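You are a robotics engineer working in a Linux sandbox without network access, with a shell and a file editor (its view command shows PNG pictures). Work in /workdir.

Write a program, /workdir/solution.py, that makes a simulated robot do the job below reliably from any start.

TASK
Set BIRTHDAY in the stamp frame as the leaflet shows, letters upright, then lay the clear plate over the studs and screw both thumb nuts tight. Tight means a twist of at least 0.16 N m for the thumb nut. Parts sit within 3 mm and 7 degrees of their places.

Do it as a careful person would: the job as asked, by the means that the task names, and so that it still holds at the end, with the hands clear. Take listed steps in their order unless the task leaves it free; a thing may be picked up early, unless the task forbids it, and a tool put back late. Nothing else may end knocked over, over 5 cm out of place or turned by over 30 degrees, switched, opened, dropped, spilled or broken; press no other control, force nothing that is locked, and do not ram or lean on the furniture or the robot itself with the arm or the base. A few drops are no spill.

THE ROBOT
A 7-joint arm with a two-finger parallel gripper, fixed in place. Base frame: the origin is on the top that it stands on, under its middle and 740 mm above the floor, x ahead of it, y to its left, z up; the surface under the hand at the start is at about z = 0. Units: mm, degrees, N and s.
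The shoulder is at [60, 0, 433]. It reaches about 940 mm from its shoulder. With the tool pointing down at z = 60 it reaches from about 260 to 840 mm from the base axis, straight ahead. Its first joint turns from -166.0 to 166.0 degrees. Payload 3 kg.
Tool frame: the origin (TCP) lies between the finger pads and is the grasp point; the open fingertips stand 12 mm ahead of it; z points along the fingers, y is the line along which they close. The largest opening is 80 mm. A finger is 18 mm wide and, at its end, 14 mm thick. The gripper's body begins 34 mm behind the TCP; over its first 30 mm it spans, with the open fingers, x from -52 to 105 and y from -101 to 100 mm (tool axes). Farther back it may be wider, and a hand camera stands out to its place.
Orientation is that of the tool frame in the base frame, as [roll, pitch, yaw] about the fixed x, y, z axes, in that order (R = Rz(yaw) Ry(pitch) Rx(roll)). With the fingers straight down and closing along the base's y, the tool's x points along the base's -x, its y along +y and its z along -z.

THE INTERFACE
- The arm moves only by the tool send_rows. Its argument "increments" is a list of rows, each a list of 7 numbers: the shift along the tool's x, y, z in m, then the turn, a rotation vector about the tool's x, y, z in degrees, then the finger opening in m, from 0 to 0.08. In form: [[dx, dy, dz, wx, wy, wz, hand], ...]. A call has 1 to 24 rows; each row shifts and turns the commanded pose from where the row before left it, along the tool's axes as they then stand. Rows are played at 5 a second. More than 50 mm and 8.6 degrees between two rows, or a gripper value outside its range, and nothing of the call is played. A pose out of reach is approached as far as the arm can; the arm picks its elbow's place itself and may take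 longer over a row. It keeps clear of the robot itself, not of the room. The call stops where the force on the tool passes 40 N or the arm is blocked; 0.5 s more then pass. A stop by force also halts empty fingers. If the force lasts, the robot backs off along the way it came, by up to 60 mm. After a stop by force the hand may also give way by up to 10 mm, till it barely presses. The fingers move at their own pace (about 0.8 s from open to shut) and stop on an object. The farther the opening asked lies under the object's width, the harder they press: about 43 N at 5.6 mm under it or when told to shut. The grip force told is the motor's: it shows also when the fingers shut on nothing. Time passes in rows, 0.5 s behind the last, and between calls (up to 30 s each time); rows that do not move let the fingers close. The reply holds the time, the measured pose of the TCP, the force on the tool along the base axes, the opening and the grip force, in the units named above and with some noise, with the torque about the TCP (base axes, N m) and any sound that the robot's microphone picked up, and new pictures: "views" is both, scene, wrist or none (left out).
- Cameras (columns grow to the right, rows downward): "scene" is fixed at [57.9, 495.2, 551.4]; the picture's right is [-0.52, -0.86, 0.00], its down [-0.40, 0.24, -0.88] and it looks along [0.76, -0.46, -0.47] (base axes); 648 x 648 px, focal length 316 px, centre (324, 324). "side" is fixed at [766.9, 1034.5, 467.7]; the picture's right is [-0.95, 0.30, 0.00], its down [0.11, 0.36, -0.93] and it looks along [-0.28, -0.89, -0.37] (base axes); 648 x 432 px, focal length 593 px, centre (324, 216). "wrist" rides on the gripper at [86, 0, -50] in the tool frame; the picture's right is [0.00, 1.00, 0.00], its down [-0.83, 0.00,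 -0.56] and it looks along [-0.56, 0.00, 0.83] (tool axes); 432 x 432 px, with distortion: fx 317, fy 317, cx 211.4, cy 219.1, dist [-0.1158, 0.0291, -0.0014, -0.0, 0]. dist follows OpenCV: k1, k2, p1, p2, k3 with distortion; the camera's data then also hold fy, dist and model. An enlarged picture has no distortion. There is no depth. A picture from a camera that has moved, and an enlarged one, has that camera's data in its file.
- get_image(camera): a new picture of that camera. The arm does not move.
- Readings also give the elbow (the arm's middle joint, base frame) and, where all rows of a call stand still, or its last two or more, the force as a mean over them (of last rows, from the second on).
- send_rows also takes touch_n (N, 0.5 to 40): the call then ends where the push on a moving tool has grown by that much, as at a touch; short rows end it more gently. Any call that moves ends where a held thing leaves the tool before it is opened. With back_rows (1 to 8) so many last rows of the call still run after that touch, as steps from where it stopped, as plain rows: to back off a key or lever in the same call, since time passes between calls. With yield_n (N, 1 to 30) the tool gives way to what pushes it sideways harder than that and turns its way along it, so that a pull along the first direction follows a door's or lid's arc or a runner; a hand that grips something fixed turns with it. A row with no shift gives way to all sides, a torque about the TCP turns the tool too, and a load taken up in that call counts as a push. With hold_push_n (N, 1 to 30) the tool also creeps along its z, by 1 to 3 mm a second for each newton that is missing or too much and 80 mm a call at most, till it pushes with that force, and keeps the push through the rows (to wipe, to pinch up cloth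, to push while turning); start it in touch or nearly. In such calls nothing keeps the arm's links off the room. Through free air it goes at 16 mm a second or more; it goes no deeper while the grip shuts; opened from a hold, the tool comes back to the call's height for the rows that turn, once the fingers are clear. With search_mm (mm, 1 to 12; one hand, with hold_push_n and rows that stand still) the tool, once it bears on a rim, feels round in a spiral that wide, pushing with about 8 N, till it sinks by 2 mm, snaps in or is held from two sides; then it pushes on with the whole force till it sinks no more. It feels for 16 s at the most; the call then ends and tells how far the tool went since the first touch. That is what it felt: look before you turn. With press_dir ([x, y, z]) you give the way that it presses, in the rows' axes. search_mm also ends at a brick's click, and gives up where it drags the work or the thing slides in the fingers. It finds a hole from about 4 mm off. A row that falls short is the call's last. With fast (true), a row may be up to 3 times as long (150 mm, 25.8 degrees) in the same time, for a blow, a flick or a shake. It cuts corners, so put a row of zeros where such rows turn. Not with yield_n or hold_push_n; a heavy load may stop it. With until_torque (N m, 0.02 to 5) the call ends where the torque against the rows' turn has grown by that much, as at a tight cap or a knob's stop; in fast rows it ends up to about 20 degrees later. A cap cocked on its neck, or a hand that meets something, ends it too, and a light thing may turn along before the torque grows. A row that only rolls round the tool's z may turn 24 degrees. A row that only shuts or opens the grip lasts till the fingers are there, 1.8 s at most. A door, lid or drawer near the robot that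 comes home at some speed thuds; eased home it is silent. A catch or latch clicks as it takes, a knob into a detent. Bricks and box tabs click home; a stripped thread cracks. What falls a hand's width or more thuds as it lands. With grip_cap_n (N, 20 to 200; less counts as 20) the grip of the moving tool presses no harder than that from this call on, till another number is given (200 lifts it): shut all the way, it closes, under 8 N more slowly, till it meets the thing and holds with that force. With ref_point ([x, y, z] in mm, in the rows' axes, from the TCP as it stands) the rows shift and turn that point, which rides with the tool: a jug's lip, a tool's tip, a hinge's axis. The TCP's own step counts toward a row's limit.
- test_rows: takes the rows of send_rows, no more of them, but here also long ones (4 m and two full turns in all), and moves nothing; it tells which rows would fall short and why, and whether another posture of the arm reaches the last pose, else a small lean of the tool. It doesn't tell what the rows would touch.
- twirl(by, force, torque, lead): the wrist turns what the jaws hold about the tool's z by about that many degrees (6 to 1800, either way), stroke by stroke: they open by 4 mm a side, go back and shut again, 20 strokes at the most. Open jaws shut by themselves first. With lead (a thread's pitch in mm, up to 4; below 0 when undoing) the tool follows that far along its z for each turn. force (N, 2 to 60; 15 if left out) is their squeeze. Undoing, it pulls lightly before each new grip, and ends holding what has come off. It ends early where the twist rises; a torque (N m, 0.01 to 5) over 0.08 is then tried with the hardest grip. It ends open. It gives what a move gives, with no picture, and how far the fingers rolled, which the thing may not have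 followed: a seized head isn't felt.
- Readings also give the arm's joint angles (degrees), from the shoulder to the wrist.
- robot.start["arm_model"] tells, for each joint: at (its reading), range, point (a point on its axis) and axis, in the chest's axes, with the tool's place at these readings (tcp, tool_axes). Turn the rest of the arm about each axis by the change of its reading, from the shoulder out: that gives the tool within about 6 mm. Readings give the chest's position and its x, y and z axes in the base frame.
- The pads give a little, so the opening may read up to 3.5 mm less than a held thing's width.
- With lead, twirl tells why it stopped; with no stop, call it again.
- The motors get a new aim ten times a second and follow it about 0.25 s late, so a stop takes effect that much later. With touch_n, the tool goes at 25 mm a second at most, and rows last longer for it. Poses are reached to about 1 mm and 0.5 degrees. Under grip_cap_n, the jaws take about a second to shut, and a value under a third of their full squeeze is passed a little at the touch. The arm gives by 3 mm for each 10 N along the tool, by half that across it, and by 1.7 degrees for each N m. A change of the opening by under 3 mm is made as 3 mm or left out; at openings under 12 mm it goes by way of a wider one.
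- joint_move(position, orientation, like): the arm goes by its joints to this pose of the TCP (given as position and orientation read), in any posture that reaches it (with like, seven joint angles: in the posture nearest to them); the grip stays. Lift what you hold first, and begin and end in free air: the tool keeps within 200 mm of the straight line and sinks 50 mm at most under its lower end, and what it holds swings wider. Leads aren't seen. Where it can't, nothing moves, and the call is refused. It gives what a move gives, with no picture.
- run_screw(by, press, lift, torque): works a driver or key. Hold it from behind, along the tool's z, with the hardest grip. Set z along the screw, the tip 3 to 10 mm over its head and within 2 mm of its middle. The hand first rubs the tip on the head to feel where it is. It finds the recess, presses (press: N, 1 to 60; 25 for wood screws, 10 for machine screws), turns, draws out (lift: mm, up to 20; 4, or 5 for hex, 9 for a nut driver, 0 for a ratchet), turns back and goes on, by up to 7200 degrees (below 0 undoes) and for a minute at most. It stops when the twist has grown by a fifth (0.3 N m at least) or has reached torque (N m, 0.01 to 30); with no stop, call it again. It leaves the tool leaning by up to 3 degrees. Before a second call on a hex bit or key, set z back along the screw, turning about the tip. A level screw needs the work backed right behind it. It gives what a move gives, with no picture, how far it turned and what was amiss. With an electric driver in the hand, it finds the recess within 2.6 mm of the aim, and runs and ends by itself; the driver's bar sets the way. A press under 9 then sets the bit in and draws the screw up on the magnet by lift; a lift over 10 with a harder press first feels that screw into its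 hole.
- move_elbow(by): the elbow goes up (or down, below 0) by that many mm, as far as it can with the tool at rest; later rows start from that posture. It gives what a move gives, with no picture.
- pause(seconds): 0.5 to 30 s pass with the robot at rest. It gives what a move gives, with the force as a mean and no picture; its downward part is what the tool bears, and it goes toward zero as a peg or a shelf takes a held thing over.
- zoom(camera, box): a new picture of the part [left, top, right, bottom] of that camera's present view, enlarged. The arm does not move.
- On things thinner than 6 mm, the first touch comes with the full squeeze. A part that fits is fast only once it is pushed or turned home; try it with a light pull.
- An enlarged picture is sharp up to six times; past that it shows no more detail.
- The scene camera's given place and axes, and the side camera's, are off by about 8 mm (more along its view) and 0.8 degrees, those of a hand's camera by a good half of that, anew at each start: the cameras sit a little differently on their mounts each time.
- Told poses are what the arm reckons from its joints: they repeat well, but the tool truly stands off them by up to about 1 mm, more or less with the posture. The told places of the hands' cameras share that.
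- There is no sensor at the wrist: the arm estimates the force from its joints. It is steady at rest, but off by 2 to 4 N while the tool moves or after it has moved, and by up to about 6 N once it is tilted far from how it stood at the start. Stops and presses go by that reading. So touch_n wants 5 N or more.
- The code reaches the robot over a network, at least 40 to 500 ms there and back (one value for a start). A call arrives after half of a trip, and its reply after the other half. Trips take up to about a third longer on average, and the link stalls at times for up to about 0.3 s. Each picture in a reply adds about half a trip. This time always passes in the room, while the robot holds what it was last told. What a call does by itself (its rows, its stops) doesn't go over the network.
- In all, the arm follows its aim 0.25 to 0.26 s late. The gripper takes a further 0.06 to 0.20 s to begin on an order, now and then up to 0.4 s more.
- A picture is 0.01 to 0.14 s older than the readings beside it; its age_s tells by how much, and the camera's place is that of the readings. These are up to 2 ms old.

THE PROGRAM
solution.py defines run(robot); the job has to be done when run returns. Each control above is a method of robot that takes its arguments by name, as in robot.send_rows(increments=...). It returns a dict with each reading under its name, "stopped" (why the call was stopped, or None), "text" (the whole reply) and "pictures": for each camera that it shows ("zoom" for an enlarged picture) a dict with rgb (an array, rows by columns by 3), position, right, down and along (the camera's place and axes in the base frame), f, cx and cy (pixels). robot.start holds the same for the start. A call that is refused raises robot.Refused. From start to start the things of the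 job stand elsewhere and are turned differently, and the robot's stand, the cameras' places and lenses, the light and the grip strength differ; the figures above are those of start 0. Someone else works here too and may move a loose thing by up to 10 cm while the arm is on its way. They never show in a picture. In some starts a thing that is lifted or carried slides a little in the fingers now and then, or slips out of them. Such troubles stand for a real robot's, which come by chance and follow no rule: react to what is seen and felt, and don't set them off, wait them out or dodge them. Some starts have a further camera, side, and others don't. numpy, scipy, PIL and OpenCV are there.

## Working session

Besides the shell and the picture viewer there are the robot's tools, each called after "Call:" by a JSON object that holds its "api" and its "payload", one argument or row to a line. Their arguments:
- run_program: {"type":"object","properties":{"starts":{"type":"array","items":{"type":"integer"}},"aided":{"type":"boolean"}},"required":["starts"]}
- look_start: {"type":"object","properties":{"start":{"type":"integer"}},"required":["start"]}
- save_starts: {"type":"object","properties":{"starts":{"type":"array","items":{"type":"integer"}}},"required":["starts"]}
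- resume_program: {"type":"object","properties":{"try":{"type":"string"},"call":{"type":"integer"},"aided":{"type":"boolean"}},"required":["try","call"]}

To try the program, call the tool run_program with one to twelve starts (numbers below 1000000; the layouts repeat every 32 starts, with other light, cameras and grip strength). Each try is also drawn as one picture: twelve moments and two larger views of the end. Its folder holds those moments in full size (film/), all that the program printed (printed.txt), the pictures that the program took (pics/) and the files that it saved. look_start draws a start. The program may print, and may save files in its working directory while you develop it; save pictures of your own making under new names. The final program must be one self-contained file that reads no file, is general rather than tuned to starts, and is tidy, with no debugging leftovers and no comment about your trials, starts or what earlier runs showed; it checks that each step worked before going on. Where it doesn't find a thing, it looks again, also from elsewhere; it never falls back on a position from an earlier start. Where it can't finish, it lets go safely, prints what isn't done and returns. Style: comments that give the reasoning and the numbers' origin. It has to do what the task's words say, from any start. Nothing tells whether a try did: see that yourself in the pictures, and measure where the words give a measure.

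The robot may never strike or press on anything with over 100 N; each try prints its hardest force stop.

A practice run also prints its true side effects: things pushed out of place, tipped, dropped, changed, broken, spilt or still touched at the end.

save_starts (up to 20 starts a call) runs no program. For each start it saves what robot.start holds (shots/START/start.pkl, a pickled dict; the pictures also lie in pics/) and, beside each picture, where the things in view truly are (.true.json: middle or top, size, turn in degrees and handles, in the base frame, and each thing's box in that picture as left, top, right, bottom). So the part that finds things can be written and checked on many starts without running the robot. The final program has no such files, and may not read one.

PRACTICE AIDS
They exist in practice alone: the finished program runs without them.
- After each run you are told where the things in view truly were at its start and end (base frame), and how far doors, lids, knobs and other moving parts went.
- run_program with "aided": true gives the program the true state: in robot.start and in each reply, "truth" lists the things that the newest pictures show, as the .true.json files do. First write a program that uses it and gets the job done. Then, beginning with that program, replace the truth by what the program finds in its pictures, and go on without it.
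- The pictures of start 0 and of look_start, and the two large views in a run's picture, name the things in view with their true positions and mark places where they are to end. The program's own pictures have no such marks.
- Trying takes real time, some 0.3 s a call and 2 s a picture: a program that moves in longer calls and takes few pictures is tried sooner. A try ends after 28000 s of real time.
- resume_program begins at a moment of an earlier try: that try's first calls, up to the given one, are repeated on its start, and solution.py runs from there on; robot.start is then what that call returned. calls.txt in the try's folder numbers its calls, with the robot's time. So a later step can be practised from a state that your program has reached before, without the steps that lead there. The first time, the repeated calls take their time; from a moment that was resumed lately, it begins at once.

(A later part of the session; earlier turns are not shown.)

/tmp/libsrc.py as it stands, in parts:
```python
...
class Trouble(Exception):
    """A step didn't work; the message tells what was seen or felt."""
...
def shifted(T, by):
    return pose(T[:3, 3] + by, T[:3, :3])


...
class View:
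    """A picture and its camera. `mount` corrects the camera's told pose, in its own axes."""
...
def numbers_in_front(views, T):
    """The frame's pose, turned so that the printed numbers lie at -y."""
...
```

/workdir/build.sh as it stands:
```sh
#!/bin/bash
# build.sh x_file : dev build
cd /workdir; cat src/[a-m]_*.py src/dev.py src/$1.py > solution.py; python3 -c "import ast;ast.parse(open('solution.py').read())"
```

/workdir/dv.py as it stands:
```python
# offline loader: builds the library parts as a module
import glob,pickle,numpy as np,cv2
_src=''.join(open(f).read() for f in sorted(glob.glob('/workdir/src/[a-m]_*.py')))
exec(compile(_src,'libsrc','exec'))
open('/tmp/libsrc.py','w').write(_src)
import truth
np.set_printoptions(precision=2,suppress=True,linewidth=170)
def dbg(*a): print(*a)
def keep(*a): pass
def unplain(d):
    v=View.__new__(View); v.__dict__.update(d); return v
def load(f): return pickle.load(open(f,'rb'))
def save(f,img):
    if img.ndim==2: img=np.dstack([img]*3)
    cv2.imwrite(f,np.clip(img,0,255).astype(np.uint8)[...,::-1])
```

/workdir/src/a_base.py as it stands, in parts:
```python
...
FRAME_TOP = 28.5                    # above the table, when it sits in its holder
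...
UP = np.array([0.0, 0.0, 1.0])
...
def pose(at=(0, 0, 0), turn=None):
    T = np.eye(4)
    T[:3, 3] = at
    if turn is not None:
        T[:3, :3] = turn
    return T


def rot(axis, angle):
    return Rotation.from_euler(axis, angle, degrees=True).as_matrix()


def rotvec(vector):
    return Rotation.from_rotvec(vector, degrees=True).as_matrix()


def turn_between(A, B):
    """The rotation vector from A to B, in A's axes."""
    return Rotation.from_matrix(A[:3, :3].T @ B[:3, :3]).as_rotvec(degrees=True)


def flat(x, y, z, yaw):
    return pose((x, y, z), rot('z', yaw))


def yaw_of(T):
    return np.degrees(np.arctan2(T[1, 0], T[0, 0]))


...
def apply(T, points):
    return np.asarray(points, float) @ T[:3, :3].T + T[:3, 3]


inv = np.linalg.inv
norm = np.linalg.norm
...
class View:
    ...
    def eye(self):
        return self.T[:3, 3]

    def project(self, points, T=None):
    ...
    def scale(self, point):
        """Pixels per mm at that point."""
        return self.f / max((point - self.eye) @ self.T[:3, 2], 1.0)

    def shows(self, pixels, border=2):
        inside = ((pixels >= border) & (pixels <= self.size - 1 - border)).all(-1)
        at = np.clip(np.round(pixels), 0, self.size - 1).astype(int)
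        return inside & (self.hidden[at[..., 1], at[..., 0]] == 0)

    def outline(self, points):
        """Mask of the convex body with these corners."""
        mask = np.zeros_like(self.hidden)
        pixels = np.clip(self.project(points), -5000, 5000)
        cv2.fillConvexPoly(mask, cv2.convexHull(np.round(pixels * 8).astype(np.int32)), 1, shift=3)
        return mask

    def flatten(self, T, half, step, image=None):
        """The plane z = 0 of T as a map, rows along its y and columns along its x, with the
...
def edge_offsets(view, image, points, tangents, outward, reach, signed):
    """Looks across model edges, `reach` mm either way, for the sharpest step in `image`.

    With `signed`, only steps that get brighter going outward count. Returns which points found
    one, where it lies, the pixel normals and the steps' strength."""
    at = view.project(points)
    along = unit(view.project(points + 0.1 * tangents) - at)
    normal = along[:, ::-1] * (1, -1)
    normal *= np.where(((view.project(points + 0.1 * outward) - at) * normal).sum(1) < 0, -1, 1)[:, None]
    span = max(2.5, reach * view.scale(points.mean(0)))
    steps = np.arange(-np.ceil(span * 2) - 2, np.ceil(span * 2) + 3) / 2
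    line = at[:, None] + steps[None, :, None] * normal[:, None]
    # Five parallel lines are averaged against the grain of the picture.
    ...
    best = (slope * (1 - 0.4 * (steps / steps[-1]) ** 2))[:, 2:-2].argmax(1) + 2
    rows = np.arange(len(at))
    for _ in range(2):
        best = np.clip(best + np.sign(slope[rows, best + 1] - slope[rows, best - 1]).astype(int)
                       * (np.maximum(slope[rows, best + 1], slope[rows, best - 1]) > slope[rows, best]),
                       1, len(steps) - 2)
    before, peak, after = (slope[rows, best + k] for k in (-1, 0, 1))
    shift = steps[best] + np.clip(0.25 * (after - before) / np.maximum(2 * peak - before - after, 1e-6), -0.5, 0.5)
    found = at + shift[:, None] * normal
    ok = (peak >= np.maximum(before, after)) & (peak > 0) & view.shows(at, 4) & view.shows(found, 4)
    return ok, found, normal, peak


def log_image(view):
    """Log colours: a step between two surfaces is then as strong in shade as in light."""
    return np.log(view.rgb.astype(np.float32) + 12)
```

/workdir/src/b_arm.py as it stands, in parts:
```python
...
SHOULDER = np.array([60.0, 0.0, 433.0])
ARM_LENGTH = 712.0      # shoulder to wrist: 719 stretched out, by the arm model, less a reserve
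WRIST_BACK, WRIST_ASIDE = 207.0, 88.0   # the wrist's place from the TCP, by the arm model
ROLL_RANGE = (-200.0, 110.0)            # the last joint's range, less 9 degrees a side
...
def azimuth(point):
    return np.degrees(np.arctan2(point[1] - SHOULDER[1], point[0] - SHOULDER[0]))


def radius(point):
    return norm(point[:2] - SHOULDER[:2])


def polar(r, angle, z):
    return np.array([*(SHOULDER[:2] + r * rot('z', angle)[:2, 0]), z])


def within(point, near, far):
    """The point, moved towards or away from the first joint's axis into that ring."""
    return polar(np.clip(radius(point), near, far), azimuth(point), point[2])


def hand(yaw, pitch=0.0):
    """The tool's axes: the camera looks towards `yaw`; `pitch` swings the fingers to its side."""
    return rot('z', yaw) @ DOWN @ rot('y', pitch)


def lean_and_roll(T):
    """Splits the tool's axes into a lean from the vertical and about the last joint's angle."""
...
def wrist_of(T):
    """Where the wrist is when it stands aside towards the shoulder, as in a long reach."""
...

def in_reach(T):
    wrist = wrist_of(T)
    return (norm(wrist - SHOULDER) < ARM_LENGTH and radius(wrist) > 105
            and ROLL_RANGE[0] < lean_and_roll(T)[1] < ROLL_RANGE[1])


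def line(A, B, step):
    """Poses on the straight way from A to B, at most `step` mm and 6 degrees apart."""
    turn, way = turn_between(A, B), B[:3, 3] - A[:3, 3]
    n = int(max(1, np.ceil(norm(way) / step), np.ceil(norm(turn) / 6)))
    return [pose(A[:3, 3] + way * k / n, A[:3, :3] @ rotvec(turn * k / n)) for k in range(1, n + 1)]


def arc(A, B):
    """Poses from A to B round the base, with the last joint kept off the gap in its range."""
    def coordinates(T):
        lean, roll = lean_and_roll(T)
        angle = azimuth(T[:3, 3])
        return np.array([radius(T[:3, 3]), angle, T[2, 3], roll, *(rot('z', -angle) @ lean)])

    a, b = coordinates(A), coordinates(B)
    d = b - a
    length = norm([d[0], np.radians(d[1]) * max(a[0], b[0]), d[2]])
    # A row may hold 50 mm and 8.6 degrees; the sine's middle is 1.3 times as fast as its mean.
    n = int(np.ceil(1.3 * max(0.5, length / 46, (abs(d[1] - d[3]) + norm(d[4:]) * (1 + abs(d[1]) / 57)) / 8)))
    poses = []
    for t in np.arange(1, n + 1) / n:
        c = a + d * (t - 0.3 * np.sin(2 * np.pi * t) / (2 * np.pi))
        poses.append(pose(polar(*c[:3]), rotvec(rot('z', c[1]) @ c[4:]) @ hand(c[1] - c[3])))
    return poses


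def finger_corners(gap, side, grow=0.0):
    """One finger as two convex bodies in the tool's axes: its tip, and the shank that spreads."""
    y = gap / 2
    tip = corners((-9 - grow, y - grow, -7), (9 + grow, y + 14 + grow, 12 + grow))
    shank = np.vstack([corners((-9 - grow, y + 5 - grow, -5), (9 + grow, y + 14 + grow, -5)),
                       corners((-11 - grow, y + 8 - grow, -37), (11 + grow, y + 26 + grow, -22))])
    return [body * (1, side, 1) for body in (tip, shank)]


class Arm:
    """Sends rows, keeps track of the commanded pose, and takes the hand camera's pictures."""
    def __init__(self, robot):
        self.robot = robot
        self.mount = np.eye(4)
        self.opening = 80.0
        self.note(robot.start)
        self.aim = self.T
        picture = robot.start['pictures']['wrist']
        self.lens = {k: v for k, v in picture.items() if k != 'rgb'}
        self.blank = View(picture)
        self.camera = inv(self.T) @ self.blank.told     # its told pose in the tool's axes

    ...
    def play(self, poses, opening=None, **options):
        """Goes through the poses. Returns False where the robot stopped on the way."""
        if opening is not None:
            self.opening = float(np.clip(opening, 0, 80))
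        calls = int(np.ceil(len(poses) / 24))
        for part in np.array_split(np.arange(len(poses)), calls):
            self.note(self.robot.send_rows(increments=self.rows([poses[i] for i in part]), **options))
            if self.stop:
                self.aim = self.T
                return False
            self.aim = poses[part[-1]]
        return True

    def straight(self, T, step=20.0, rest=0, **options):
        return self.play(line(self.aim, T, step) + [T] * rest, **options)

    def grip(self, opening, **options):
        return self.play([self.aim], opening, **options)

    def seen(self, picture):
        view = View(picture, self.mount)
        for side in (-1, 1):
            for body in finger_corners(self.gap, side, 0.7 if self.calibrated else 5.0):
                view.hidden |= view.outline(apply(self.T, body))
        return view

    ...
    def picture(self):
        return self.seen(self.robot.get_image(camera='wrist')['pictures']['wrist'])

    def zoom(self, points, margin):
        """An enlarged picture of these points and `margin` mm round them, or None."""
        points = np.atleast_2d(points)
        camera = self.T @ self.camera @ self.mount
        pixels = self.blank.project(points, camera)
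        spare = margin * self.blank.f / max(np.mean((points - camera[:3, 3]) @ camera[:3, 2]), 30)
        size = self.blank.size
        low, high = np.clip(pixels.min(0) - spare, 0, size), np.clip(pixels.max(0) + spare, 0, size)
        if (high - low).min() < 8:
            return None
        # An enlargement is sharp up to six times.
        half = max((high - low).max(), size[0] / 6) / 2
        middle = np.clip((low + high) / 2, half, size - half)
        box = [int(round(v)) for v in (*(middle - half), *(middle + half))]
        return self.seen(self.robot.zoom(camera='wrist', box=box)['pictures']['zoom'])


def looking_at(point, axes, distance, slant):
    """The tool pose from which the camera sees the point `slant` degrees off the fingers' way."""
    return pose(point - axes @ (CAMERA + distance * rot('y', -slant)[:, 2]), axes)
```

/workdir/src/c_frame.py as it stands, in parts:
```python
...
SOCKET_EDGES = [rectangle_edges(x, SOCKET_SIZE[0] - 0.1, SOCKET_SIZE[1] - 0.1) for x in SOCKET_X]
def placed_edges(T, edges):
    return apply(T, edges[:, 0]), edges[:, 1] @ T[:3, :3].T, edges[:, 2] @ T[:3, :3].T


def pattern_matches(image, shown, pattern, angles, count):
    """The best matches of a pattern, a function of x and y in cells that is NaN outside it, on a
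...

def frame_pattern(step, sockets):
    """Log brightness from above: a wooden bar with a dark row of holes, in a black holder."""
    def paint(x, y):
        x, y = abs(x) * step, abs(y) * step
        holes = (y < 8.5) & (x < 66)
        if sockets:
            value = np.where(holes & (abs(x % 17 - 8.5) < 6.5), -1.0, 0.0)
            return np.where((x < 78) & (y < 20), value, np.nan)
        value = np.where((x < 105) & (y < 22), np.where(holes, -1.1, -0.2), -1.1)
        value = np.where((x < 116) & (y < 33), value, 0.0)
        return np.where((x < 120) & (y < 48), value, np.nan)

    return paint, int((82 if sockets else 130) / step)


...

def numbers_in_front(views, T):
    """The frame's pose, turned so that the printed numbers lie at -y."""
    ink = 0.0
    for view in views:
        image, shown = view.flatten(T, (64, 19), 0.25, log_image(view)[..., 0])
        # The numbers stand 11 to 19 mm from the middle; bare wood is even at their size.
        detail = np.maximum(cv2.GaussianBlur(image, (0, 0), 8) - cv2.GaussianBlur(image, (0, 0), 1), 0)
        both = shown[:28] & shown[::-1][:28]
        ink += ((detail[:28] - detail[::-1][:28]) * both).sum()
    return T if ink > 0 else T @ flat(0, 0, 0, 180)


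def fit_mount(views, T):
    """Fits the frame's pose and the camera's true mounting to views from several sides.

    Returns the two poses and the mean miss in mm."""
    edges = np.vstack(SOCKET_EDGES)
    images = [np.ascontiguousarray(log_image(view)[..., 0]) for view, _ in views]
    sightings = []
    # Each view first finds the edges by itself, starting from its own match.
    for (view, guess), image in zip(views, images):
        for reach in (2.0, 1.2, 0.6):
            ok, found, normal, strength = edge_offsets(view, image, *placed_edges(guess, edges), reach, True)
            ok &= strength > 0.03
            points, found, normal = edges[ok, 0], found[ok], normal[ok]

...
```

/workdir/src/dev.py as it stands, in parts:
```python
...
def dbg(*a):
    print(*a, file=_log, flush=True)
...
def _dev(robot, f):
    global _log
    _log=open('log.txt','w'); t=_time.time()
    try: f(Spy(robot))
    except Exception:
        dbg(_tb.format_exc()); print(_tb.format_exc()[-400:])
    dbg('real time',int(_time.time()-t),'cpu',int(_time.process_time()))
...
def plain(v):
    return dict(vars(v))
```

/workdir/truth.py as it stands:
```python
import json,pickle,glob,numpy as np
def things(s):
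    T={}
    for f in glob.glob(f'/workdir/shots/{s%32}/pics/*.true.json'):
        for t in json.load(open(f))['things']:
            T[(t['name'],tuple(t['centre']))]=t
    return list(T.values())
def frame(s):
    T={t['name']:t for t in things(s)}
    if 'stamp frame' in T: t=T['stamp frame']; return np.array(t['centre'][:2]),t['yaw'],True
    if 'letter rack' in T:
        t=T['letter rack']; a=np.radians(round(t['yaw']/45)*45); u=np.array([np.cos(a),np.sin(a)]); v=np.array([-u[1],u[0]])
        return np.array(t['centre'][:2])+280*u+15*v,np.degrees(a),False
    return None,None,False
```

View /workdir/runs/010_start18/film.png

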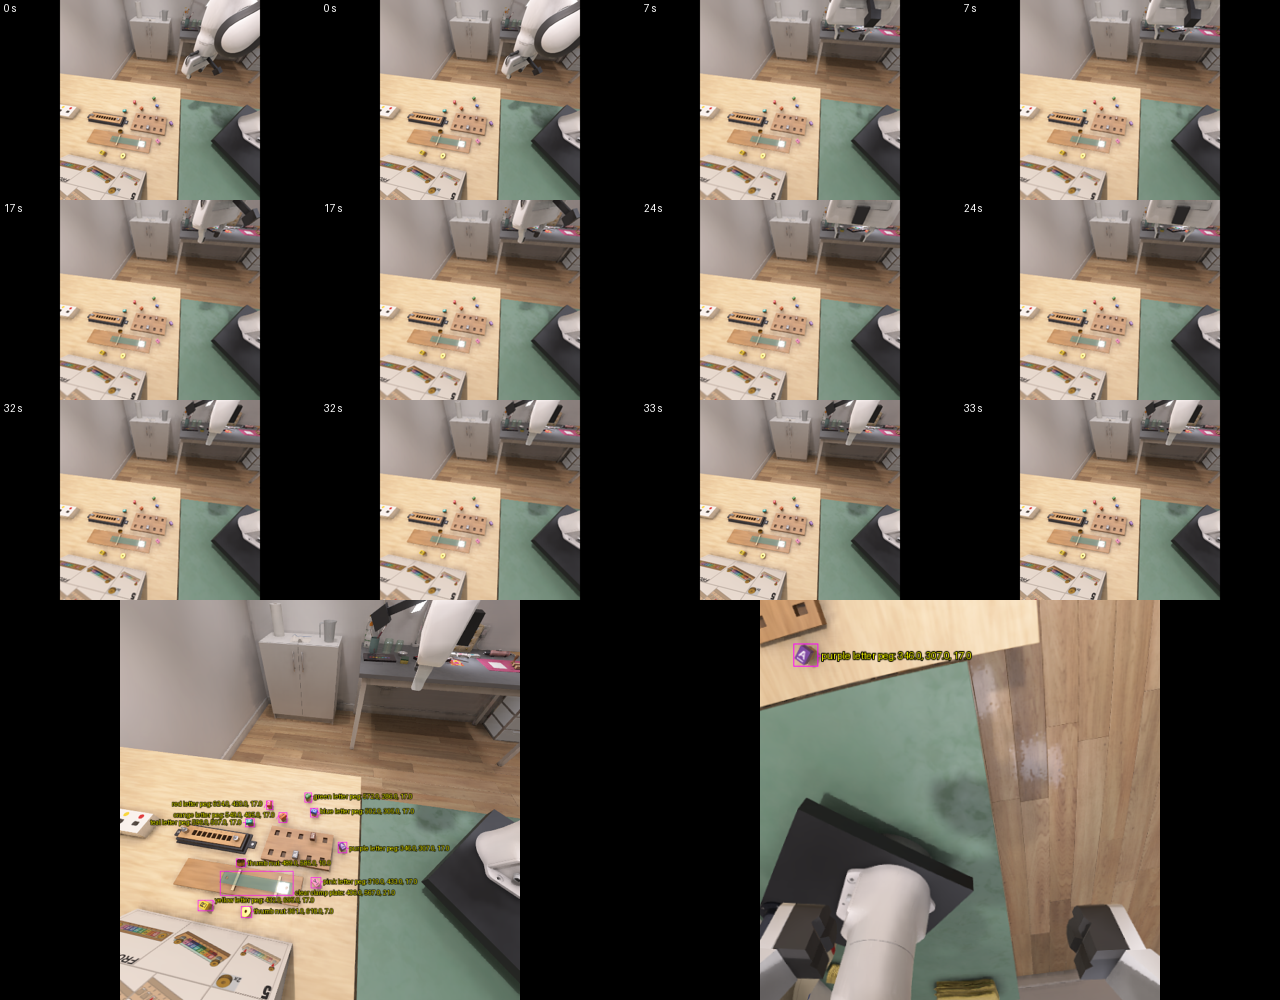

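```bash
cd /workdir && python3 - <<'E'
import re
p='src/a_base.py'; s=open(p).read()
s=s.replace('''    found = at + shift[:, None] * normal
    ok = (peak >= np.maximum(before, after)) & (peak > 0) & view.shows(at, 4) & view.shows(found, 4)
    return ok, found, normal, peak
''','''    found = at + shift[:, None] * normal
    ok = (peak >= np.maximum(before, after)) & (peak > 0) & view.shows(at, 4) & view.shows(found, 4)
    return ok, found, normal, peak / (values[rows, best].mean(1) + 12)
''')
s=s.replace("one, where it lies, the pixel normals and the steps' strength.","one, where it lies, the pixel normals and the slopes as a share of the brightness there.")
s=s.replace('''    def outline(self, points):''','''    def box_round(self, points, margin, T=None):
        """The square to enlarge for these points and `margin` mm round them, or None."""
        T = self.T if T is None else T
        points = np.atleast_2d(points)
        pixels = self.project(points, T)
        spare = margin * self.f / max(np.mean((points - T[:3, 3]) @ T[:3, 2]), 30)
        low, high = (np.clip(p, 0, self.size) for p in (pixels.min(0) - spare, pixels.max(0) + spare))
        if (high - low).min() < 8:
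            return None
        # An enlargement is sharp up to six times.
        half = np.clip((high - low).max(), self.size.max() / 6, self.size.min()) / 2
        middle = np.clip((low + high) / 2, half, self.size - half)
        return [int(round(v)) for v in (*(middle - half), *(middle + half))]

    def outline(self, points):''')
s=s.replace('''def log_image(view):
    """Log colours: a step between two surfaces is then as strong in shade as in light."""
    return np.log(view.rgb.astype(np.float32) + 12)
''','''def red_image(view):
    """The red channel, in which wood is brightest against holes, ink and the black holder."""
    return view.rgb[..., 0].astype(np.float32)
''')
open(p,'w').write(s)

p='src/b_arm.py'; s=open(p).read()
a=s.index('def arc(A, B):'); b=s.index('def finger_corners')
s=s[:a]+'''def reachable(T):
    """The pose, moved along the radius as little as it takes to bring it within reach."""
    for _ in range(40):
        if not short_of(T):
            break
        at = T[:3, 3]
        T = pose(polar(radius(at) + (-6 if radius(at) > 500 else 6), azimuth(at), at[2]), T[:3, :3])
    return T


def sweep(A, B):
    """Poses from A to B: on the straight line, but round the base, within reach, and with the
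    last joint kept off the gap in its range."""
    def coordinates(T):
        lean, roll = lean_and_roll(T)
        return np.array([*T[:3, 3], roll, *(rot('z', -azimuth(T[:3, 3])) @ lean)])

    a, b = coordinates(A), coordinates(B)
    length = norm((b - a)[:2])
    t = np.linspace(0, 1, 101)
    c = a + (b - a) * t[:, None]
    # The hand is 100 mm wide a side, and the stand reaches 80 mm beyond the first joint's axis.
    least = np.minimum(300, np.minimum(radius(a) + 0.6 * length * t, radius(b) + 0.6 * length * (1 - t)))
    angle = np.array([azimuth(p) for p in c])
    at = np.array([polar(max(radius(p), r), q, p[2]) for p, r, q in zip(c, least, angle)])
    if abs(angle[-1] - angle[0]) > 120:
        angle = np.linspace(angle[0], angle[-1], len(t))
        at = np.array([polar(radius(p), q, p[2]) for p, q in zip(at, angle)])
    # A row may hold 50 mm and 8.6 degrees.
    turn = abs(np.diff(angle - c[:, 3])) + norm(np.diff(c[:, 4:], axis=0), axis=1) \\
        + abs(np.diff(angle)) * np.radians(norm(c[1:, 4:], axis=1))
    cost = np.r_[0, np.cumsum(np.maximum(norm(np.diff(at, axis=0), axis=1) / 44, turn / 8) + 1e-6)]
    # Start and end are eased; the middle is then 1.2 times as fast as the mean.
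    n = int(np.ceil(1.2 * cost[-1]))
    k = np.arange(1, n) / n
    table = np.column_stack([at, angle, c[:, 3:]])
    poses = []
    for done in cost[-1] * (k - 0.2 * np.sin(2 * np.pi * k) / (2 * np.pi)):
        row = [np.interp(done, cost, column) for column in table.T]
        poses.append(reachable(pose(row[:3], rotvec(rot('z', row[3]) @ row[5:]) @ hand(row[3] - row[4]))))
    return poses + [B]


'''+s[b:]
s=s.replace('''def in_reach(T):
    wrist = wrist_of(T)
    return (norm(wrist - SHOULDER) < ARM_LENGTH and radius(wrist) > 105
            and ROLL_RANGE[0] < lean_and_roll(T)[1] < ROLL_RANGE[1])
''','''def short_of(T):
    """Whether the wrist would be too far from the shoulder, or too close to the first joint's axis."""
    wrist = wrist_of(T)
    return norm(wrist - SHOULDER) > ARM_LENGTH or radius(wrist) < 105


def in_reach(T):
    return not short_of(T) and ROLL_RANGE[0] < lean_and_roll(T)[1] < ROLL_RANGE[1]
''')
a=s.index("        points = np.atleast_2d(points)"); b=s.index("def looking_at")
s=s[:a]+'''        box = self.blank.box_round(points, margin, self.T @ self.camera @ self.mount)
        return box and self.seen(self.robot.zoom(camera='wrist', box=box)['pictures']['zoom'])


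'''+s[b:]
s=s.replace('''        calls = int(np.ceil(len(poses) / 24))
''','''        poses = [T for A, B in zip([self.aim] + poses, poses) for T in line(A, B, 49.0, 8.5)]
        calls = int(np.ceil(len(poses) / 24))
''')
s=s.replace('''def line(A, B, step):
    """Poses on the straight way from A to B, at most `step` mm and 6 degrees apart."""''','''def line(A, B, step, angle=6.0):
    """Poses on the straight way from A to B, at most `step` mm and `angle` degrees apart."""''').replace("np.ceil(norm(turn) / 6)","np.ceil(norm(turn) / angle)")
s=s.replace("        self.lens = {k: v for k, v in picture.items() if k != 'rgb'}\n","")
open(p,'w').write(s)

p='src/c_frame.py'; s=open(p).read()
a=s.index('def frame_pattern'); b=s.index('def numbers_in_front')
s=s[:a]+'''def socket_pattern(step):
    """The row of dark sockets in its wooden bar, from above."""
    def paint(x, y):
        x, y = abs(x) * step, abs(y) * step
        hole = (y < 8.5) & (x < 66) & (abs(x % 17 - 8.5) < 6.5)
        return np.where((x < 78) & (y < 20), -1.0 * hole, np.nan)

    return paint, int(82 / step)


def frame_candidates(view):
    """Places in a wide picture that look like the row of sockets, with their scores."""
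    step, half = 2.0, 1000
    image, shown = view.flatten(pose(UP * FRAME_TOP), (half, half), step, np.log(red_image(view) + 12))
    axis = np.arange(-half, half + 1, step)
    x, y = np.meshgrid(axis, axis)
    # Farther than 4 mm a pixel the sockets merge; beyond 1 m they would be out of reach.
    shown &= (np.hypot(x, y) < half) & (np.hypot(np.hypot(x - view.eye[0], y - view.eye[1]), view.eye[2]) < 4 * view.f)
    if shown.sum() < 2000:
        return []
    left, top, width, height = cv2.boundingRect(shown.astype(np.uint8))
    part = np.s_[top:top + height, left:left + width]
    return [(score, flat(axis[left + column], axis[top + row], FRAME_TOP, angle)) for score, column, row, angle
            in pattern_matches(image[part], shown[part], socket_pattern(step), range(0, 180, 4), 3) if score > 0.55]


def match_sockets(view, guess, slack, turn):
    """Finds the row of sockets within `slack` mm and `turn` degrees of the guess, or None."""
    step = 1.0
    log = np.log(red_image(view) + 12)
    image, shown = view.flatten(guess, (84 + slack, 30 + slack), step, log)
    if shown.mean() < 0.2:
        return None
    score, column, row, angle = pattern_matches(
        image, shown, socket_pattern(step), np.arange(-turn, turn + 1, 1.5), 1)[0]
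    T = guess @ flat((column - image.shape[1] // 2) * step, (row - len(image) // 2) * step, 0, angle)
    # A plain dark stripe scores up to 0.65, too; only the sockets ripple with their pitch.
    strip = view.flatten(T, (68, 5), step, log)[0].mean(0)
    strip -= strip.mean()
    ripple = abs(strip @ np.exp(2j * np.pi * np.arange(len(strip)) * step / 17)) ** 2 * 2 / len(strip)
    return T if score > 0.65 and ripple > 0.3 * (strip @ strip) else None


'''+s[b:]
s=s.replace("view.flatten(T, (64, 19), 0.25, log_image(view)[..., 0])","view.flatten(T, (64, 19), 0.25, np.log(red_image(view) + 12))")
s=s.replace("images = [np.ascontiguousarray(log_image(view)[..., 0]) for view, _ in views]","images = [red_image(view) for view, _ in views]")
open(p,'w').write(s)
E
cat > /tmp/t.py <<'E'
import sys,time; sys.path.insert(0,'/workdir')
from dv import *
views,frame,mount=load('runs/010_start12/calib.pkl')
V=[(unplain(d),m) for d,m in views]
for v,_ in V: v.T=v.told
frame,mount,miss=fit_mount(V,V[0][1]); print(frame[:3,3],yaw_of(frame),mount[:3,3],turn_between(np.eye(4),mount),miss)
edges=np.vstack(SOCKET_EDGES)
for v,m in V:
    v.T=v.told@mount; img=red_image(v); g=frame
    for reach in (1.5,0.8,0.5):
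        ok,found,normal,st=edge_offsets(v,img,*placed_edges(g,edges),reach,True); ok&=st>0.03
        f=lambda x:((v.project(apply(g@flat(x[0],x[1],0,x[2]),edges[ok,0]))-found[ok])*normal[ok]).sum(1)
        r=least_squares(f,np.zeros(3),loss='cauchy'); g=g@flat(r.x[0],r.x[1],0,r.x[2])
    d=inv(frame)@g
    print(apply(inv(frame),v.eye),d[:2,3],round(yaw_of(d),2),'res mm',np.median(abs(r.fun))/v.scale(g[:3,3]),np.median(r.fun)/v.scale(g[:3,3]),ok.sum(),np.median(st))
E
python3 /tmp/t.py; grep -A1 -B1 view runs/010_start12/log.txt | cut -c1-170 | head -0; head -40 runs/010_start12/log.txt | cut -c1-170 | grep -v get_im
```

```text
[  12.03 -302.57   28.43] 134.43558010007882 [ 0.83 -2.68  3.54] [ 0.35 -0.7   0.66] 0.17431287583648122
[-81.47 -62.39 203.94] [-0.03 -1.15] -0.15 res mm 0.1328138764138536 0.1328138764138536 224 0.2713458
[ 35.42 -55.57 212.14] [-0.22 -0.08] 0.14 res mm 0.15206429732905974 0.1512107641649383 224 0.28523272
[ 57.43 -84.15 184.34] [0.07 0.03] -0.09 res mm 0.11077415689604561 0.10875023473025071 224 0.30305487
[ 73.82  55.69 204.44] [-0.21  0.26] -0.09 res mm 0.0489782367818656 0.019768594361111485 224 0.30513984
[-52.04  60.41 220.44] [ 0.19 -0.02] 0.01 res mm 0.06268780101609508 0.053636174364027664 224 0.27844888
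[-83.4  101.07 184.13] [0.21 0.22] -0.06 res mm 0.05238776158569795 0.03748233104678423 224 0.26904035
   . 1 send_ 5  t1.6 p[-107.5, -363.5, 429.9] o[-180.0, 0.1, -180.0] F[0.8, 0.0, 2.5] Mz-0.05 g79.9/0.0 q[-112, -25, -2, 145, 0, 60, -114]  
   . 2 send_ 20  t6.3 p[-107.4, -363.1, 429.9] o[179.9, 0.0, 65.2] F[0.0, 0.6, 0.4] Mz-0.08 g79.9/0.1 q[-133, -27, 17, 145, 9, 61, -7]  
   . 4 send_ 10  t10.3 p[-107.1, -363.3, 429.7] o[-180.0, 0.0, 10.1] F[-0.3, 1.0, 2.0] Mz-0.01 g79.9/0.0 q[-142, -28, 26, 144, 13, 62, 43]  
   . 6 zoom
cand [-665.4 -448.    28.5] 18.0 None
   . 7 send_ 10  t14.5 p[-107.1, -363.7, 429.8] o[-179.9, 0.0, -40.0] F[-0.9, 0.8, 2.1] Mz0.11 g79.9/0.1 q[-143, -28, 26, 144, 14, 62, 93]  
   . 9 send_ 14  t19.1 p[-107.5, -363.6, 429.9] o[179.8, -0.1, 48.2] F[-1.1, 0.5, 1.4] Mz-0.08 g79.9/0.2 q[-126, -26, 11, 145, 5, 61, 12]  
   . 10 send_ 13  t22.4 p[-107.4, -363.3, 429.6] o[179.9, 0.2, 120.2] F[-0.9, 0.3, 2.4] Mz-0.01 g79.9/0.1 q[-114, -25, 0, 145, 0, 60, -54]  
   . 12 zoom
cand [  15.6 -304.    28.5] 138.0 (array([  17.68, -303.18,   28.5 ]), np.float64(135.0))
   . 13 send_ 23  t29.1 p[28.7, -304.8, 187.2] o[180.0, 0.0, -7.8] F[0.1, 0.2, 3.4] Mz0.1 g79.9/0.1 q[-128, -4, 37, 172, 13, 11, 82]  
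err [-0.08 -0.07  0.25] [-0.    0.   -0.15]
   . 14 zoom
view (array([   9.2 , -303.18,   28.5 ]), np.float64(135.0))
   . 15 send_ 21  t34.3 p[18.8, -296.9, 163.2] o[-180.0, -24.8, 82.1] F[0.5, 2.3, 2.2] Mz-0.03 g79.9/0.1 q[-135, 9, 35, 156, -9, 41, 6]  
err [0.27 0.22 0.23] [ 0.02 -0.2  -0.04]
   . 16 zoom
view (array([  13.44, -307.43,   28.5 ]), np.float64(135.0))
   . 17 send_ 9  t39.8 p[18.1, -297.1, 191.5] o[179.8, 15.0, 81.7] F[-1.1, 0.4, 1.3] Mz-0.06 g79.9/0.2 q[9, -19, -92, 172, 69, -24, -58]  
err [-0.43  0.02  0.63] [-0.11 -0.    0.34]
   . 18 zoom
view (array([  12.02, -304.6 ,   28.5 ]), np.float64(135.0))
   . 19 send_ 20  t44.7 p[6.8, -302.0, 187.4] o[-179.9, -0.2, 172.0] F[-1.0, 1.8, 1.6] Mz0.01 g79.9/0.2 q[10, 12, -97, 169, 46, 17, -123]  
err [ 0.21 -0.37  0.45] [0.1  0.2  0.05]
   . 20 zoom
view (array([  14.85, -301.77,   28.5 ]), np.float64(135.0))
   . 21 send_ 17  t49.0 p[18.8, -297.0, 203.4] o[179.8, -0.2, -98.0] F[-2.2, 0.4, 1.9] Mz0.0 g79.9/0.1 q[36, 14, -122, 172, 37, 19, -204]  
err [ 0.27  0.12 -0.07] [-0.2   0.2   0.05]
   . 22 zoom
view (array([  11.32, -299.65,   28.5 ]), np.float64(135.0))
   . 23 send_ 6  t51.2 p[13.4, -337.0, 199.5] o[179.8, 20.1, -98.2] F[1.3, 2.1, 2.9] Mz0.11 g79.9/0.2 q[13, -8, -113, 153, -12, 44, -170]  
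err [ 0.42 -0.14  0.17] [-0.11 -0.1   0.24]
   . 24 zoom
view (array([  11.32, -299.65,   28.5 ]), np.float64(135.0))
FRAME [  12.05 -302.57   28.4 ] 134.47020826198624 mount [ 1.25 -2.47  3.3 ] [ 0.39 -0.79  0.61] miss 0.2748633750301367
   . 25 send_ 4  t53.0 p[12.8, -336.6, 340.1] o[179.9, 19.7, -98.1] F[0.3, 1.6, 0.2] Mz-0.04 g79.9/0.2 q[26, 29, -125, 148, 21, 72, -199]  
```

```bash
cd /workdir && python3 - <<'E'
p='src/b_arm.py'; s=open(p).read()
s=s.replace('''ARM_LENGTH = 712.0      # shoulder to wrist: 719 stretched out, by the arm model, less a reserve
''','''ARM_SPAN = (232.0, 712.0)   # shoulder to wrist: 223 folded and 719 stretched, less a reserve
''')
a=s.index('def short_of'); b=s.index('def line')
s=s[:a]+'''def reserve(T):
    """How far the arm is from being fully stretched or fully folded."""
    span = norm(wrist_of(T) - SHOULDER)
    return min(ARM_SPAN[1] - span, span - ARM_SPAN[0])


def in_reach(T):
    return reserve(T) >= 0 and ROLL_RANGE[0] < lean_and_roll(T)[1] < ROLL_RANGE[1]


'''+s[b:]
s=s.replace('''def reachable(T):''','''def reachable(T, spare=0.0):''').replace("        if not short_of(T):\n","        if reserve(T) >= spare:\n")
s+='''

def vantage(point, roll, distance, slant, low=90.0):
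    """A pose to look at the point from, leaning only as far as the reach asks for."""
    angle = azimuth(point)
    for lean in (0, 10, 20, 30) if radius(point) > 500 else (0, -10, -20):
        T = looking_at(point, rotvec(rot('z', angle)[:, 1] * -lean) @ hand(angle - roll), distance, slant)
        T[2, 3] = max(T[2, 3], low)
        if reserve(T) >= 25:
            break
    return reachable(T, 25)
'''
s=s.replace('''    def grip(self''','''    def swing(self, T, rest=1):
        return self.play(sweep(self.aim, T) + [T] * rest)

    def grip(self''')
open(p,'w').write(s)
E
cat > src/g_start.py <<'E'


# ---------------------------------------------------------------- getting to know the place
HIGH = 380.0    # the fingers then pass over all that stands on the table; the leaflet is 265 high


def frame_sightings(arm):
    """Likely places of the frame, each with the camera and picture that show it."""
    found = [(score, name, view, T) for name, picture in arm.robot.start['pictures'].items()
             for view in [View(picture)] for score, T in frame_candidates(view)]
    for _, name, view, T in sorted(found, key=lambda f: -f[0])[:5]:
        yield name, view, T
    # The hand starts near the job. It looks all round from there, then from nearer the base.
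    start = within(arm.T[:3, 3], 380, 520)
    for spot in (start, within(start, 380, 380)):
        spot[2] = HIGH
        arm.straight(pose((*arm.aim[:2, 3], HIGH), arm.aim[:3, :3]), 40)
        for roll in (0, 55, 105, -55, -110, -160):
            arm.swing(pose(spot, hand(azimuth(spot) - roll)))
            view = arm.picture()
            for _, T in frame_candidates(view)[:2]:
                yield 'wrist', view, T
            # The arm may have been in the fixed camera's way.
            if roll in (105, -160):
                view = View(arm.robot.get_image(camera='scene')['pictures']['scene'])
                for _, T in frame_candidates(view)[:2]:
                    yield 'scene', view, T


def find_frame(arm):
    """The frame's rough pose, seen from close by."""
    for name, view, guess in frame_sightings(arm):
        box = view.box_round(apply(guess, [(-110, 0, 0), (110, 0, 0)]), 35)
        if box is None or name == 'wrist' and norm(view.told[:3, 3] - (arm.T @ arm.camera)[:3, 3]) > 5:
            continue
        T = match_sockets(View(arm.robot.zoom(camera=name, box=box)['pictures']['zoom']), guess, 40, 6)
        dbg('sighting', name, guess[:3, 3], T if T is None else T[:3, 3])
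        if T is None:
            continue
        arm.straight(pose((*arm.aim[:2, 3], HIGH), arm.aim[:3, :3]), 40)
        over = vantage(T[:3, 3], 0, 300, 22)
        arm.swing(reachable(pose((*over[:2, 3], HIGH), over[:3, :3])), 0)
        arm.swing(over)
        view = arm.zoom(apply(T, [(-110, 0, 0), (110, 0, 0)]), 50)
        T = view and match_sockets(view, T, 60, 9)
        if T is not None:
            return T
    raise Trouble('the stamp frame is not to be seen')


def calibrate(arm, frame):
    """Measures the hand camera's mounting on the frame's sockets, and returns the frame's pose.

    The told mounting is off by some 5 mm and half a degree; a peg has 0.5 mm of play."""
    views = []
    for roll, distance, slant in ((0, 240, 35), (85, 200, 25), (0, 140, 30), (-90, 150, 30),
                                  (-170, 200, 20), (-90, 260, 35)):
        arm.swing(vantage(frame[:3, 3], roll, distance, slant), 2)
        view = arm.zoom(apply(frame, [(-70, 0, 0), (70, 0, 0)]), 22)
        match = view and match_sockets(view, frame, 14, 3)
        if match is not None:
            views.append((view, match))
    if len(views) < 4:
        raise Trouble('the sockets showed in only %d of 6 views' % len(views))
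    frame, arm.mount, miss = fit_mount(views, frame)
    dbg('FRAME', frame[:3, 3], yaw_of(frame), 'mount', arm.mount[:3, 3], turn_between(np.eye(4), arm.mount), 'miss', miss, len(views))
    for view, _ in views:
        view.T = view.told @ arm.mount
    keep('calib', ([(plain(v), m) for v, m in views], frame, arm.mount))
    return numbers_in_front([view for view, _ in views], frame)
E
cat > src/x_survey.py <<'E'

def job(robot):
    import os
    arm=Arm(robot)
    frame=calibrate(arm,find_frame(arm)); dbg('yaw',yaw_of(frame))
    arm.straight(shifted(arm.aim,UP*(330-arm.aim[2,3])),40)
    S=[]; TT={}
    for x,y in ((80,100),(80,-140),(-140,-140),(-140,100),(-360,100),(-360,-140)):
        g=apply(frame,(x,y,-FRAME_TOP))
        T=looking_at(g,hand(azimuth(g),15),400,28); T=reachable(T,25)
        arm.swing(T); dbg('err',arm.T[:3,3]-T[:3,3],turn_between(T,arm.T))
        v=arm.picture(); tr=robot.last; Z=[]
        for t in tr:
            if not('letter peg' in t['name'] or 'nut' in t['name']): continue
            c=np.array(t['centre'],float); key=(t['name'],tuple(np.round(c/10)))
            q=apply(inv(frame),c)
            if key in TT or abs(q[0]-x)>112 or abs(q[1]-y)>135 or not v.shows(v.project(c),14): continue
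            TT[key]=t; Z.append((t,plain(arm.zoom(c,38))))
        S.append((plain(v),tr,Z))
    keep('survey',(S,frame,arm.mount))
    C=[]
    ts={(t['name'],tuple(np.round(np.array(t['centre'])/10))):t for _,tr,_ in S for t in tr}
    for t in ts.values():
        if not('letter peg' in t['name'] and t['tilt'] or 'nut' in t['name'] or 'plate' in t['name']): continue
        g=np.array(t['centre'],float); vs=[]
        for roll in (0,-90) if t['tilt'] else (0,):
            T=vantage(g,roll,260 if 'plate' in t['name'] else 220,25,170)
            if apply(inv(frame),T[:3,3])[1]>190: T=shifted(T,-frame[:3,1]*(apply(inv(frame),T[:3,3])[1]-190))
            if not arm.swing(T): return
            z=arm.zoom(g,120 if 'plate' in t['name'] else 38)
            if z: vs.append(plain(z))
        C.append((t,vs))
    keep('close',C)
    if os.getcwd().endswith('start0'):
        cam=np.array(robot.start['pictures']['scene']['position'])
        p=np.array([430,60,430.]); arm.swing(pose(p,hand(azimuth(p))))
        arm.swing(pose(p,hand(110,-55))); arm.picture()
def run(robot): _dev(robot,job)
E
./build.sh x_survey
```

```text
(no output)
```

Call:
{"api": "run_program", "payload": {
  "starts": [0,12,18],
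  "aided": true
}}

```text
start 0: the program ran to its end; ended at 72 s after 52 calls; force stops 0; side effects: none; picture: runs/011_start0/film.png
truly, at the start (base frame, mm): teal letter peg middle [847.0, 283.0, 17.0], turned 136.0 degrees; red letter peg middle [853.0, 228.0, 17.0], turned -176.0 degrees; pink letter peg middle [674.0, 459.0, 17.0], turned 179.0 degrees; green letter peg middle [790.0, 189.0, 17.0], turned -31.0 degrees; purple letter peg middle [727.0, 193.0, 17.0], turned 21.0 degrees; yellow letter peg middle [475.0, 306.0, 17.0], turned -20.0 degrees; orange letter peg middle [495.0, 351.0, 17.0], turned -50.0 degrees; blue letter peg middle [530.0, 421.0, 17.0], turned -137.0 degrees; clear clamp plate middle [606.0, 88.0, 21.0], turned -133.0 degrees; thumb nut middle [488.0, -91.0, 16.0], turned -128.0 degrees; thumb nut middle [657.0, 27.0, 7.0], turned 111.0 degrees; birthday stamp leaflet middle [772.0, -41.0, 133.0], turned -135.0 degrees; green brush head middle [320.0, -225.0, 34.0], turned 45.0 degrees; clamp board middle [568.0, 48.0, 9.0], turned -133.0 degrees; stamp frame middle [444.0, 83.0, 34.0], turned -135.0 degrees; red brush head middle [286.0, -258.0, 34.0], turned 45.0 degrees
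truly, at the end (base frame, mm): teal letter peg middle [847.0, 283.0, 17.0], turned 136.0 degrees; red letter peg middle [853.0, 228.0, 17.0], turned -176.0 degrees; pink letter peg middle [674.0, 459.0, 17.0], turned 179.0 degrees; green letter peg middle [790.0, 189.0, 17.0], turned -31.0 degrees; purple letter peg middle [727.0, 193.0, 17.0], turned 21.0 degrees; yellow letter peg middle [475.0, 306.0, 17.0], turned -20.0 degrees; orange letter peg middle [495.0, 351.0, 17.0], turned -50.0 degrees; blue letter peg middle [530.0, 421.0, 17.0], turned -137.0 degrees; clear clamp plate middle [606.0, 88.0, 21.0], turned -133.0 degrees; thumb nut middle [488.0, -91.0, 16.0], turned -128.0 degrees; thumb nut middle [657.0, 27.0, 7.0], turned 111.0 degrees; stamp frame middle [444.0, 83.0, 34.0], turned -135.0 degrees; clamp board middle [568.0, 48.0, 9.0], turned -133.0 degrees

start 12: the program ran to its end; ended at 65 s after 48 calls; force stops 0; side effects: none; picture: runs/011_start12/film.png
truly, at the start (base frame, mm): teal letter peg middle [382.0, -387.0, 17.0], turned -108.0 degrees; red letter peg middle [427.0, -354.0, 17.0], turned -161.0 degrees; pink letter peg middle [257.0, -241.0, 17.0], turned -109.0 degrees; green letter peg middle [60.0, -664.0, 17.0], turned 113.0 degrees; purple letter peg middle [216.0, -306.0, 17.0], turned -145.0 degrees; yellow letter peg middle [262.0, -341.0, 17.0], turned 129.0 degrees; orange letter peg middle [107.0, -190.0, 17.0], turned 24.0 degrees; blue letter peg middle [71.0, -435.0, 17.0], turned 80.0 degrees; clear clamp plate middle [61.0, -540.0, 21.0], turned 135.0 degrees; thumb nut middle [-44.0, -399.0, 16.0], turned -4.0 degrees; thumb nut middle [19.0, -407.0, 7.0], turned -146.0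 degrees; birthday stamp leaflet middle [-162.0, -536.0, 133.0], turned 134.0 degrees; stamp frame middle [12.0, -302.0, 34.0], turned 135.0 degrees; clamp board middle [22.0, -501.0, 9.0], turned 135.0 degrees; green brush head middle [-295.0, -178.0, 34.0], turned -45.0 degrees; red brush head middle [-329.0, -145.0, 34.0], turned -45.0 degrees
truly, at the end (base frame, mm): teal letter peg middle [382.0, -387.0, 17.0], turned -108.0 degrees; red letter peg middle [427.0, -354.0, 17.0], turned -161.0 degrees; pink letter peg middle [257.0, -241.0, 17.0], turned -109.0 degrees; green letter peg middle [60.0, -664.0, 17.0], turned 113.0 degrees; purple letter peg middle [216.0, -306.0, 17.0], turned -145.0 degrees; yellow letter peg middle [262.0, -341.0, 17.0], turned 129.0 degrees; orange letter peg middle [107.0, -190.0, 17.0], turned 24.0 degrees; blue letter peg middle [71.0, -435.0, 17.0], turned 80.0 degrees; clear clamp plate middle [61.0, -540.0, 21.0], turned 135.0 degrees; thumb nut middle [-44.0, -399.0, 16.0], turned -4.0 degrees; thumb nut middle [19.0, -407.0, 7.0], turned -146.0 degrees; stamp frame middle [12.0, -302.0, 34.0], turned 135.0 degrees; clamp board middle [22.0, -501.0, 9.0], turned 135.0 degrees; birthday stamp leaflet middle [-162.0, -536.0, 133.0], turned 134.0 degrees; grey letter peg middle [198.0, -513.0, 23.0], turned 135.0 degrees; letter rack middle [221.0, -490.0, 9.0], turned 135.0 degrees

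start 18: the program ran to its end; ended at 78 s after 50 calls; force stops 0; side effects: none; picture: runs/011_start18/film.png
truly, at the start (base frame, mm): teal letter peg middle [596.0, 507.0, 17.0], turned 152.0 degrees; red letter peg middle [624.0, 420.0, 17.0], turned -124.0 degrees; pink letter peg middle [310.0, 433.0, 17.0], turned -82.0 degrees; green letter peg middle [572.0, 286.0, 17.0], turned 8.0 degrees; purple letter peg middle [346.0, 307.0, 17.0], turned -97.0 degrees; yellow letter peg middle [432.0, 695.0, 17.0], turned -57.0 degrees; orange letter peg middle [549.0, 405.0, 17.0], turned -172.0 degrees; blue letter peg middle [502.0, 305.0, 17.0], turned 121.0 degrees; clear clamp plate middle [406.0, 567.0, 21.0], turned 46.0 degrees; thumb nut middle [361.0, 618.0, 7.0], turned 135.0 degrees; thumb nut middle [489.0, 585.0, 10.0], turned 13.0 degrees; brown letter peg middle [425.0, 364.0, 23.0], turned 45.0 degrees; letter rack middle [429.0, 416.0, 9.0], turned 45.0 degrees; grey letter peg middle [406.0, 439.0, 23.0], turned 45.0 degrees
truly, at the end (base frame, mm): teal letter peg middle [596.0, 507.0, 17.0], turned 152.0 degrees; red letter peg middle [624.0, 420.0, 17.0], turned -124.0 degrees; pink letter peg middle [310.0, 433.0, 17.0], turned -82.0 degrees; green letter peg middle [572.0, 286.0, 17.0], turned 8.0 degrees; purple letter peg middle [346.0, 307.0, 17.0], turned -97.0 degrees; yellow letter peg middle [432.0, 695.0, 17.0], turned -57.0 degrees; orange letter peg middle [549.0, 405.0, 17.0], turned -172.0 degrees; blue letter peg middle [502.0, 305.0, 17.0], turned 121.0 degrees; clear clamp plate middle [406.0, 567.0, 21.0], turned 46.0 degrees; thumb nut middle [361.0, 618.0, 7.0], turned 135.0 degrees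; thumb nut middle [489.0, 585.0, 10.0], turned 13.0 degrees; clamp board middle [444.0, 606.0, 9.0], turned 46.0 degrees; stamp frame middle [617.0, 624.0, 34.0], turned 45.0 degrees; grey letter peg middle [406.0, 439.0, 23.0], turned 45.0 degrees; letter rack middle [429.0, 416.0, 9.0], turned 45.0 degrees; birthday stamp leaflet middle [317.0, 769.0, 133.0], turned 45.0 degrees
```

```bash
cd /workdir; for s in 0 12 18; do grep -v '^   \.' runs/011_start$s/log.txt | grep -v ^err | cut -c1-200; grep send runs/011_start$s/log.txt | sed 's/.* q\[/[/' | tr -d ' \n' | cut -c1-700; echo; done; python3 - <<'E'
from dv import *
ims=[]
for s in (0,12,18):
    S,frame,mount=load(f'runs/011_start{s}/survey.pkl')
    ims.append(np.hstack([cv2.resize(d['rgb'],(300,300),interpolation=cv2.INTER_AREA) for d,_,_ in S]))
import glob
last=cv2.imread(sorted(glob.glob('runs/011_start0/pics/*wrist.png'))[-1])[...,::-1]
ims.append(np.hstack([cv2.resize(last,(300,300)),np.zeros((300,1500,3))]))
save('pics/a.jpg',np.vstack(ims))
E
```

```text
sighting scene [438.  108.   28.5] [437.28 107.31  28.5 ]
FRAME [444.19  83.41  28.47] 44.89674525967024 mount [0.52 1.96 4.22] [-0.16 -0.19 -1.05] miss 0.05356121480638061 6
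yaw -135.10325474032976
real time 61 cpu 6
[-33,-4,14,131,1,52,-19][-11,-32,28,154,17,55,-13][-14,-13,33,161,14,29,-10][-21,6,32,156,-7,28,5][-6,12,15,156,-14,12,95][-13,27,15,147,-49,9,37][-30,28,30,148,-66,15,-39][-59,22,59,155,-57,22,-128][-60,11,57,156,-28,20,-79][-46,-26,51,153,27,48,-120][-79,-33,71,144,32,67,-26][-18,-48,50,163,33,72,-29][-59,-17,94,131,18,64,-14][-108,-34,112,111,30,73,-21][-131,-58,128,60,38,93,-16][-108,-49,130,75,32,86,-16][-110,-36,121,128,49,42,-33][-121,-33,118,144,61,33,-42][-126,-48,127,113,53,46,-33][-47,-48,49,146,36,73,-30][-38,-27,30,142,39,82,-89][-32,-13,18,138,45,94,-139]

sighting wrist [  18.  -298.    28.5] [  18.02 -299.41   28.5 ]
FRAME [  12.63 -302.42   28.44] 134.9730976011805 mount [-0.23 -3.11  3.33] [ 0.31 -0.33  0.2 ] miss 0.14835087625676968 6
yaw 134.9730976011805
real time 58 cpu 7
[-113,-21,-1,149,0,52,-114][-123,-35,24,155,14,67,-12][-125,-18,30,163,13,42,-9][-130,3,30,158,-2,38,1][-122,8,21,160,-9,21,91][-111,23,-1,156,-67,0,53][-144,25,34,155,-51,21,-51][-140,5,40,163,-9,22,-162][-136,2,27,159,-5,28,-95][-135,-24,28,155,11,56,-109][-140,-18,22,153,7,59,-6][-118,-37,29,165,17,64,-14][-104,-28,42,156,19,62,-16][-126,1,33,133,0,61,0][-108,33,38,93,-19,76,12][-103,19,50,116,-15,66,11][-124,20,32,133,-21,30,15][-132,12,24,154,-18,15,12][-129,12,28,154,-23,15,16]

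sighting scene [626.  634.   28.5] [624.59 634.02  28.5 ]
FRAME [616.55 623.35  28.46] 45.001795466409504 mount [ 1.14 -0.51  3.81] [ 0.52  0.1  -0.1 ] miss 0.06090719169376896 5
yaw 45.001795466409504
real time 61 cpu 7
[13,-25,2,152,1,52,14][37,42,16,67,-12,62,5][38,50,14,73,-14,48,7][38,54,12,79,-15,38,8][50,58,-3,77,5,24,81][40,69,8,69,-22,12,14][31,72,26,63,-42,31,-69][24,69,40,62,-47,51,-150][20,58,29,79,-40,31,-73][15,45,36,81,-33,43,-77][40,48,23,62,-16,86,7][28,47,18,63,-12,86,5][23,41,20,74,-13,81,7][39,44,26,70,-17,84,8][28,5,34,128,-3,62,2][13,2,20,130,0,61,0][36,35,24,106,-20,42,13][43,45,23,94,-24,44,14][37,51,21,83,-22,49,11][27,57,34,79,-36,54,-72]
```

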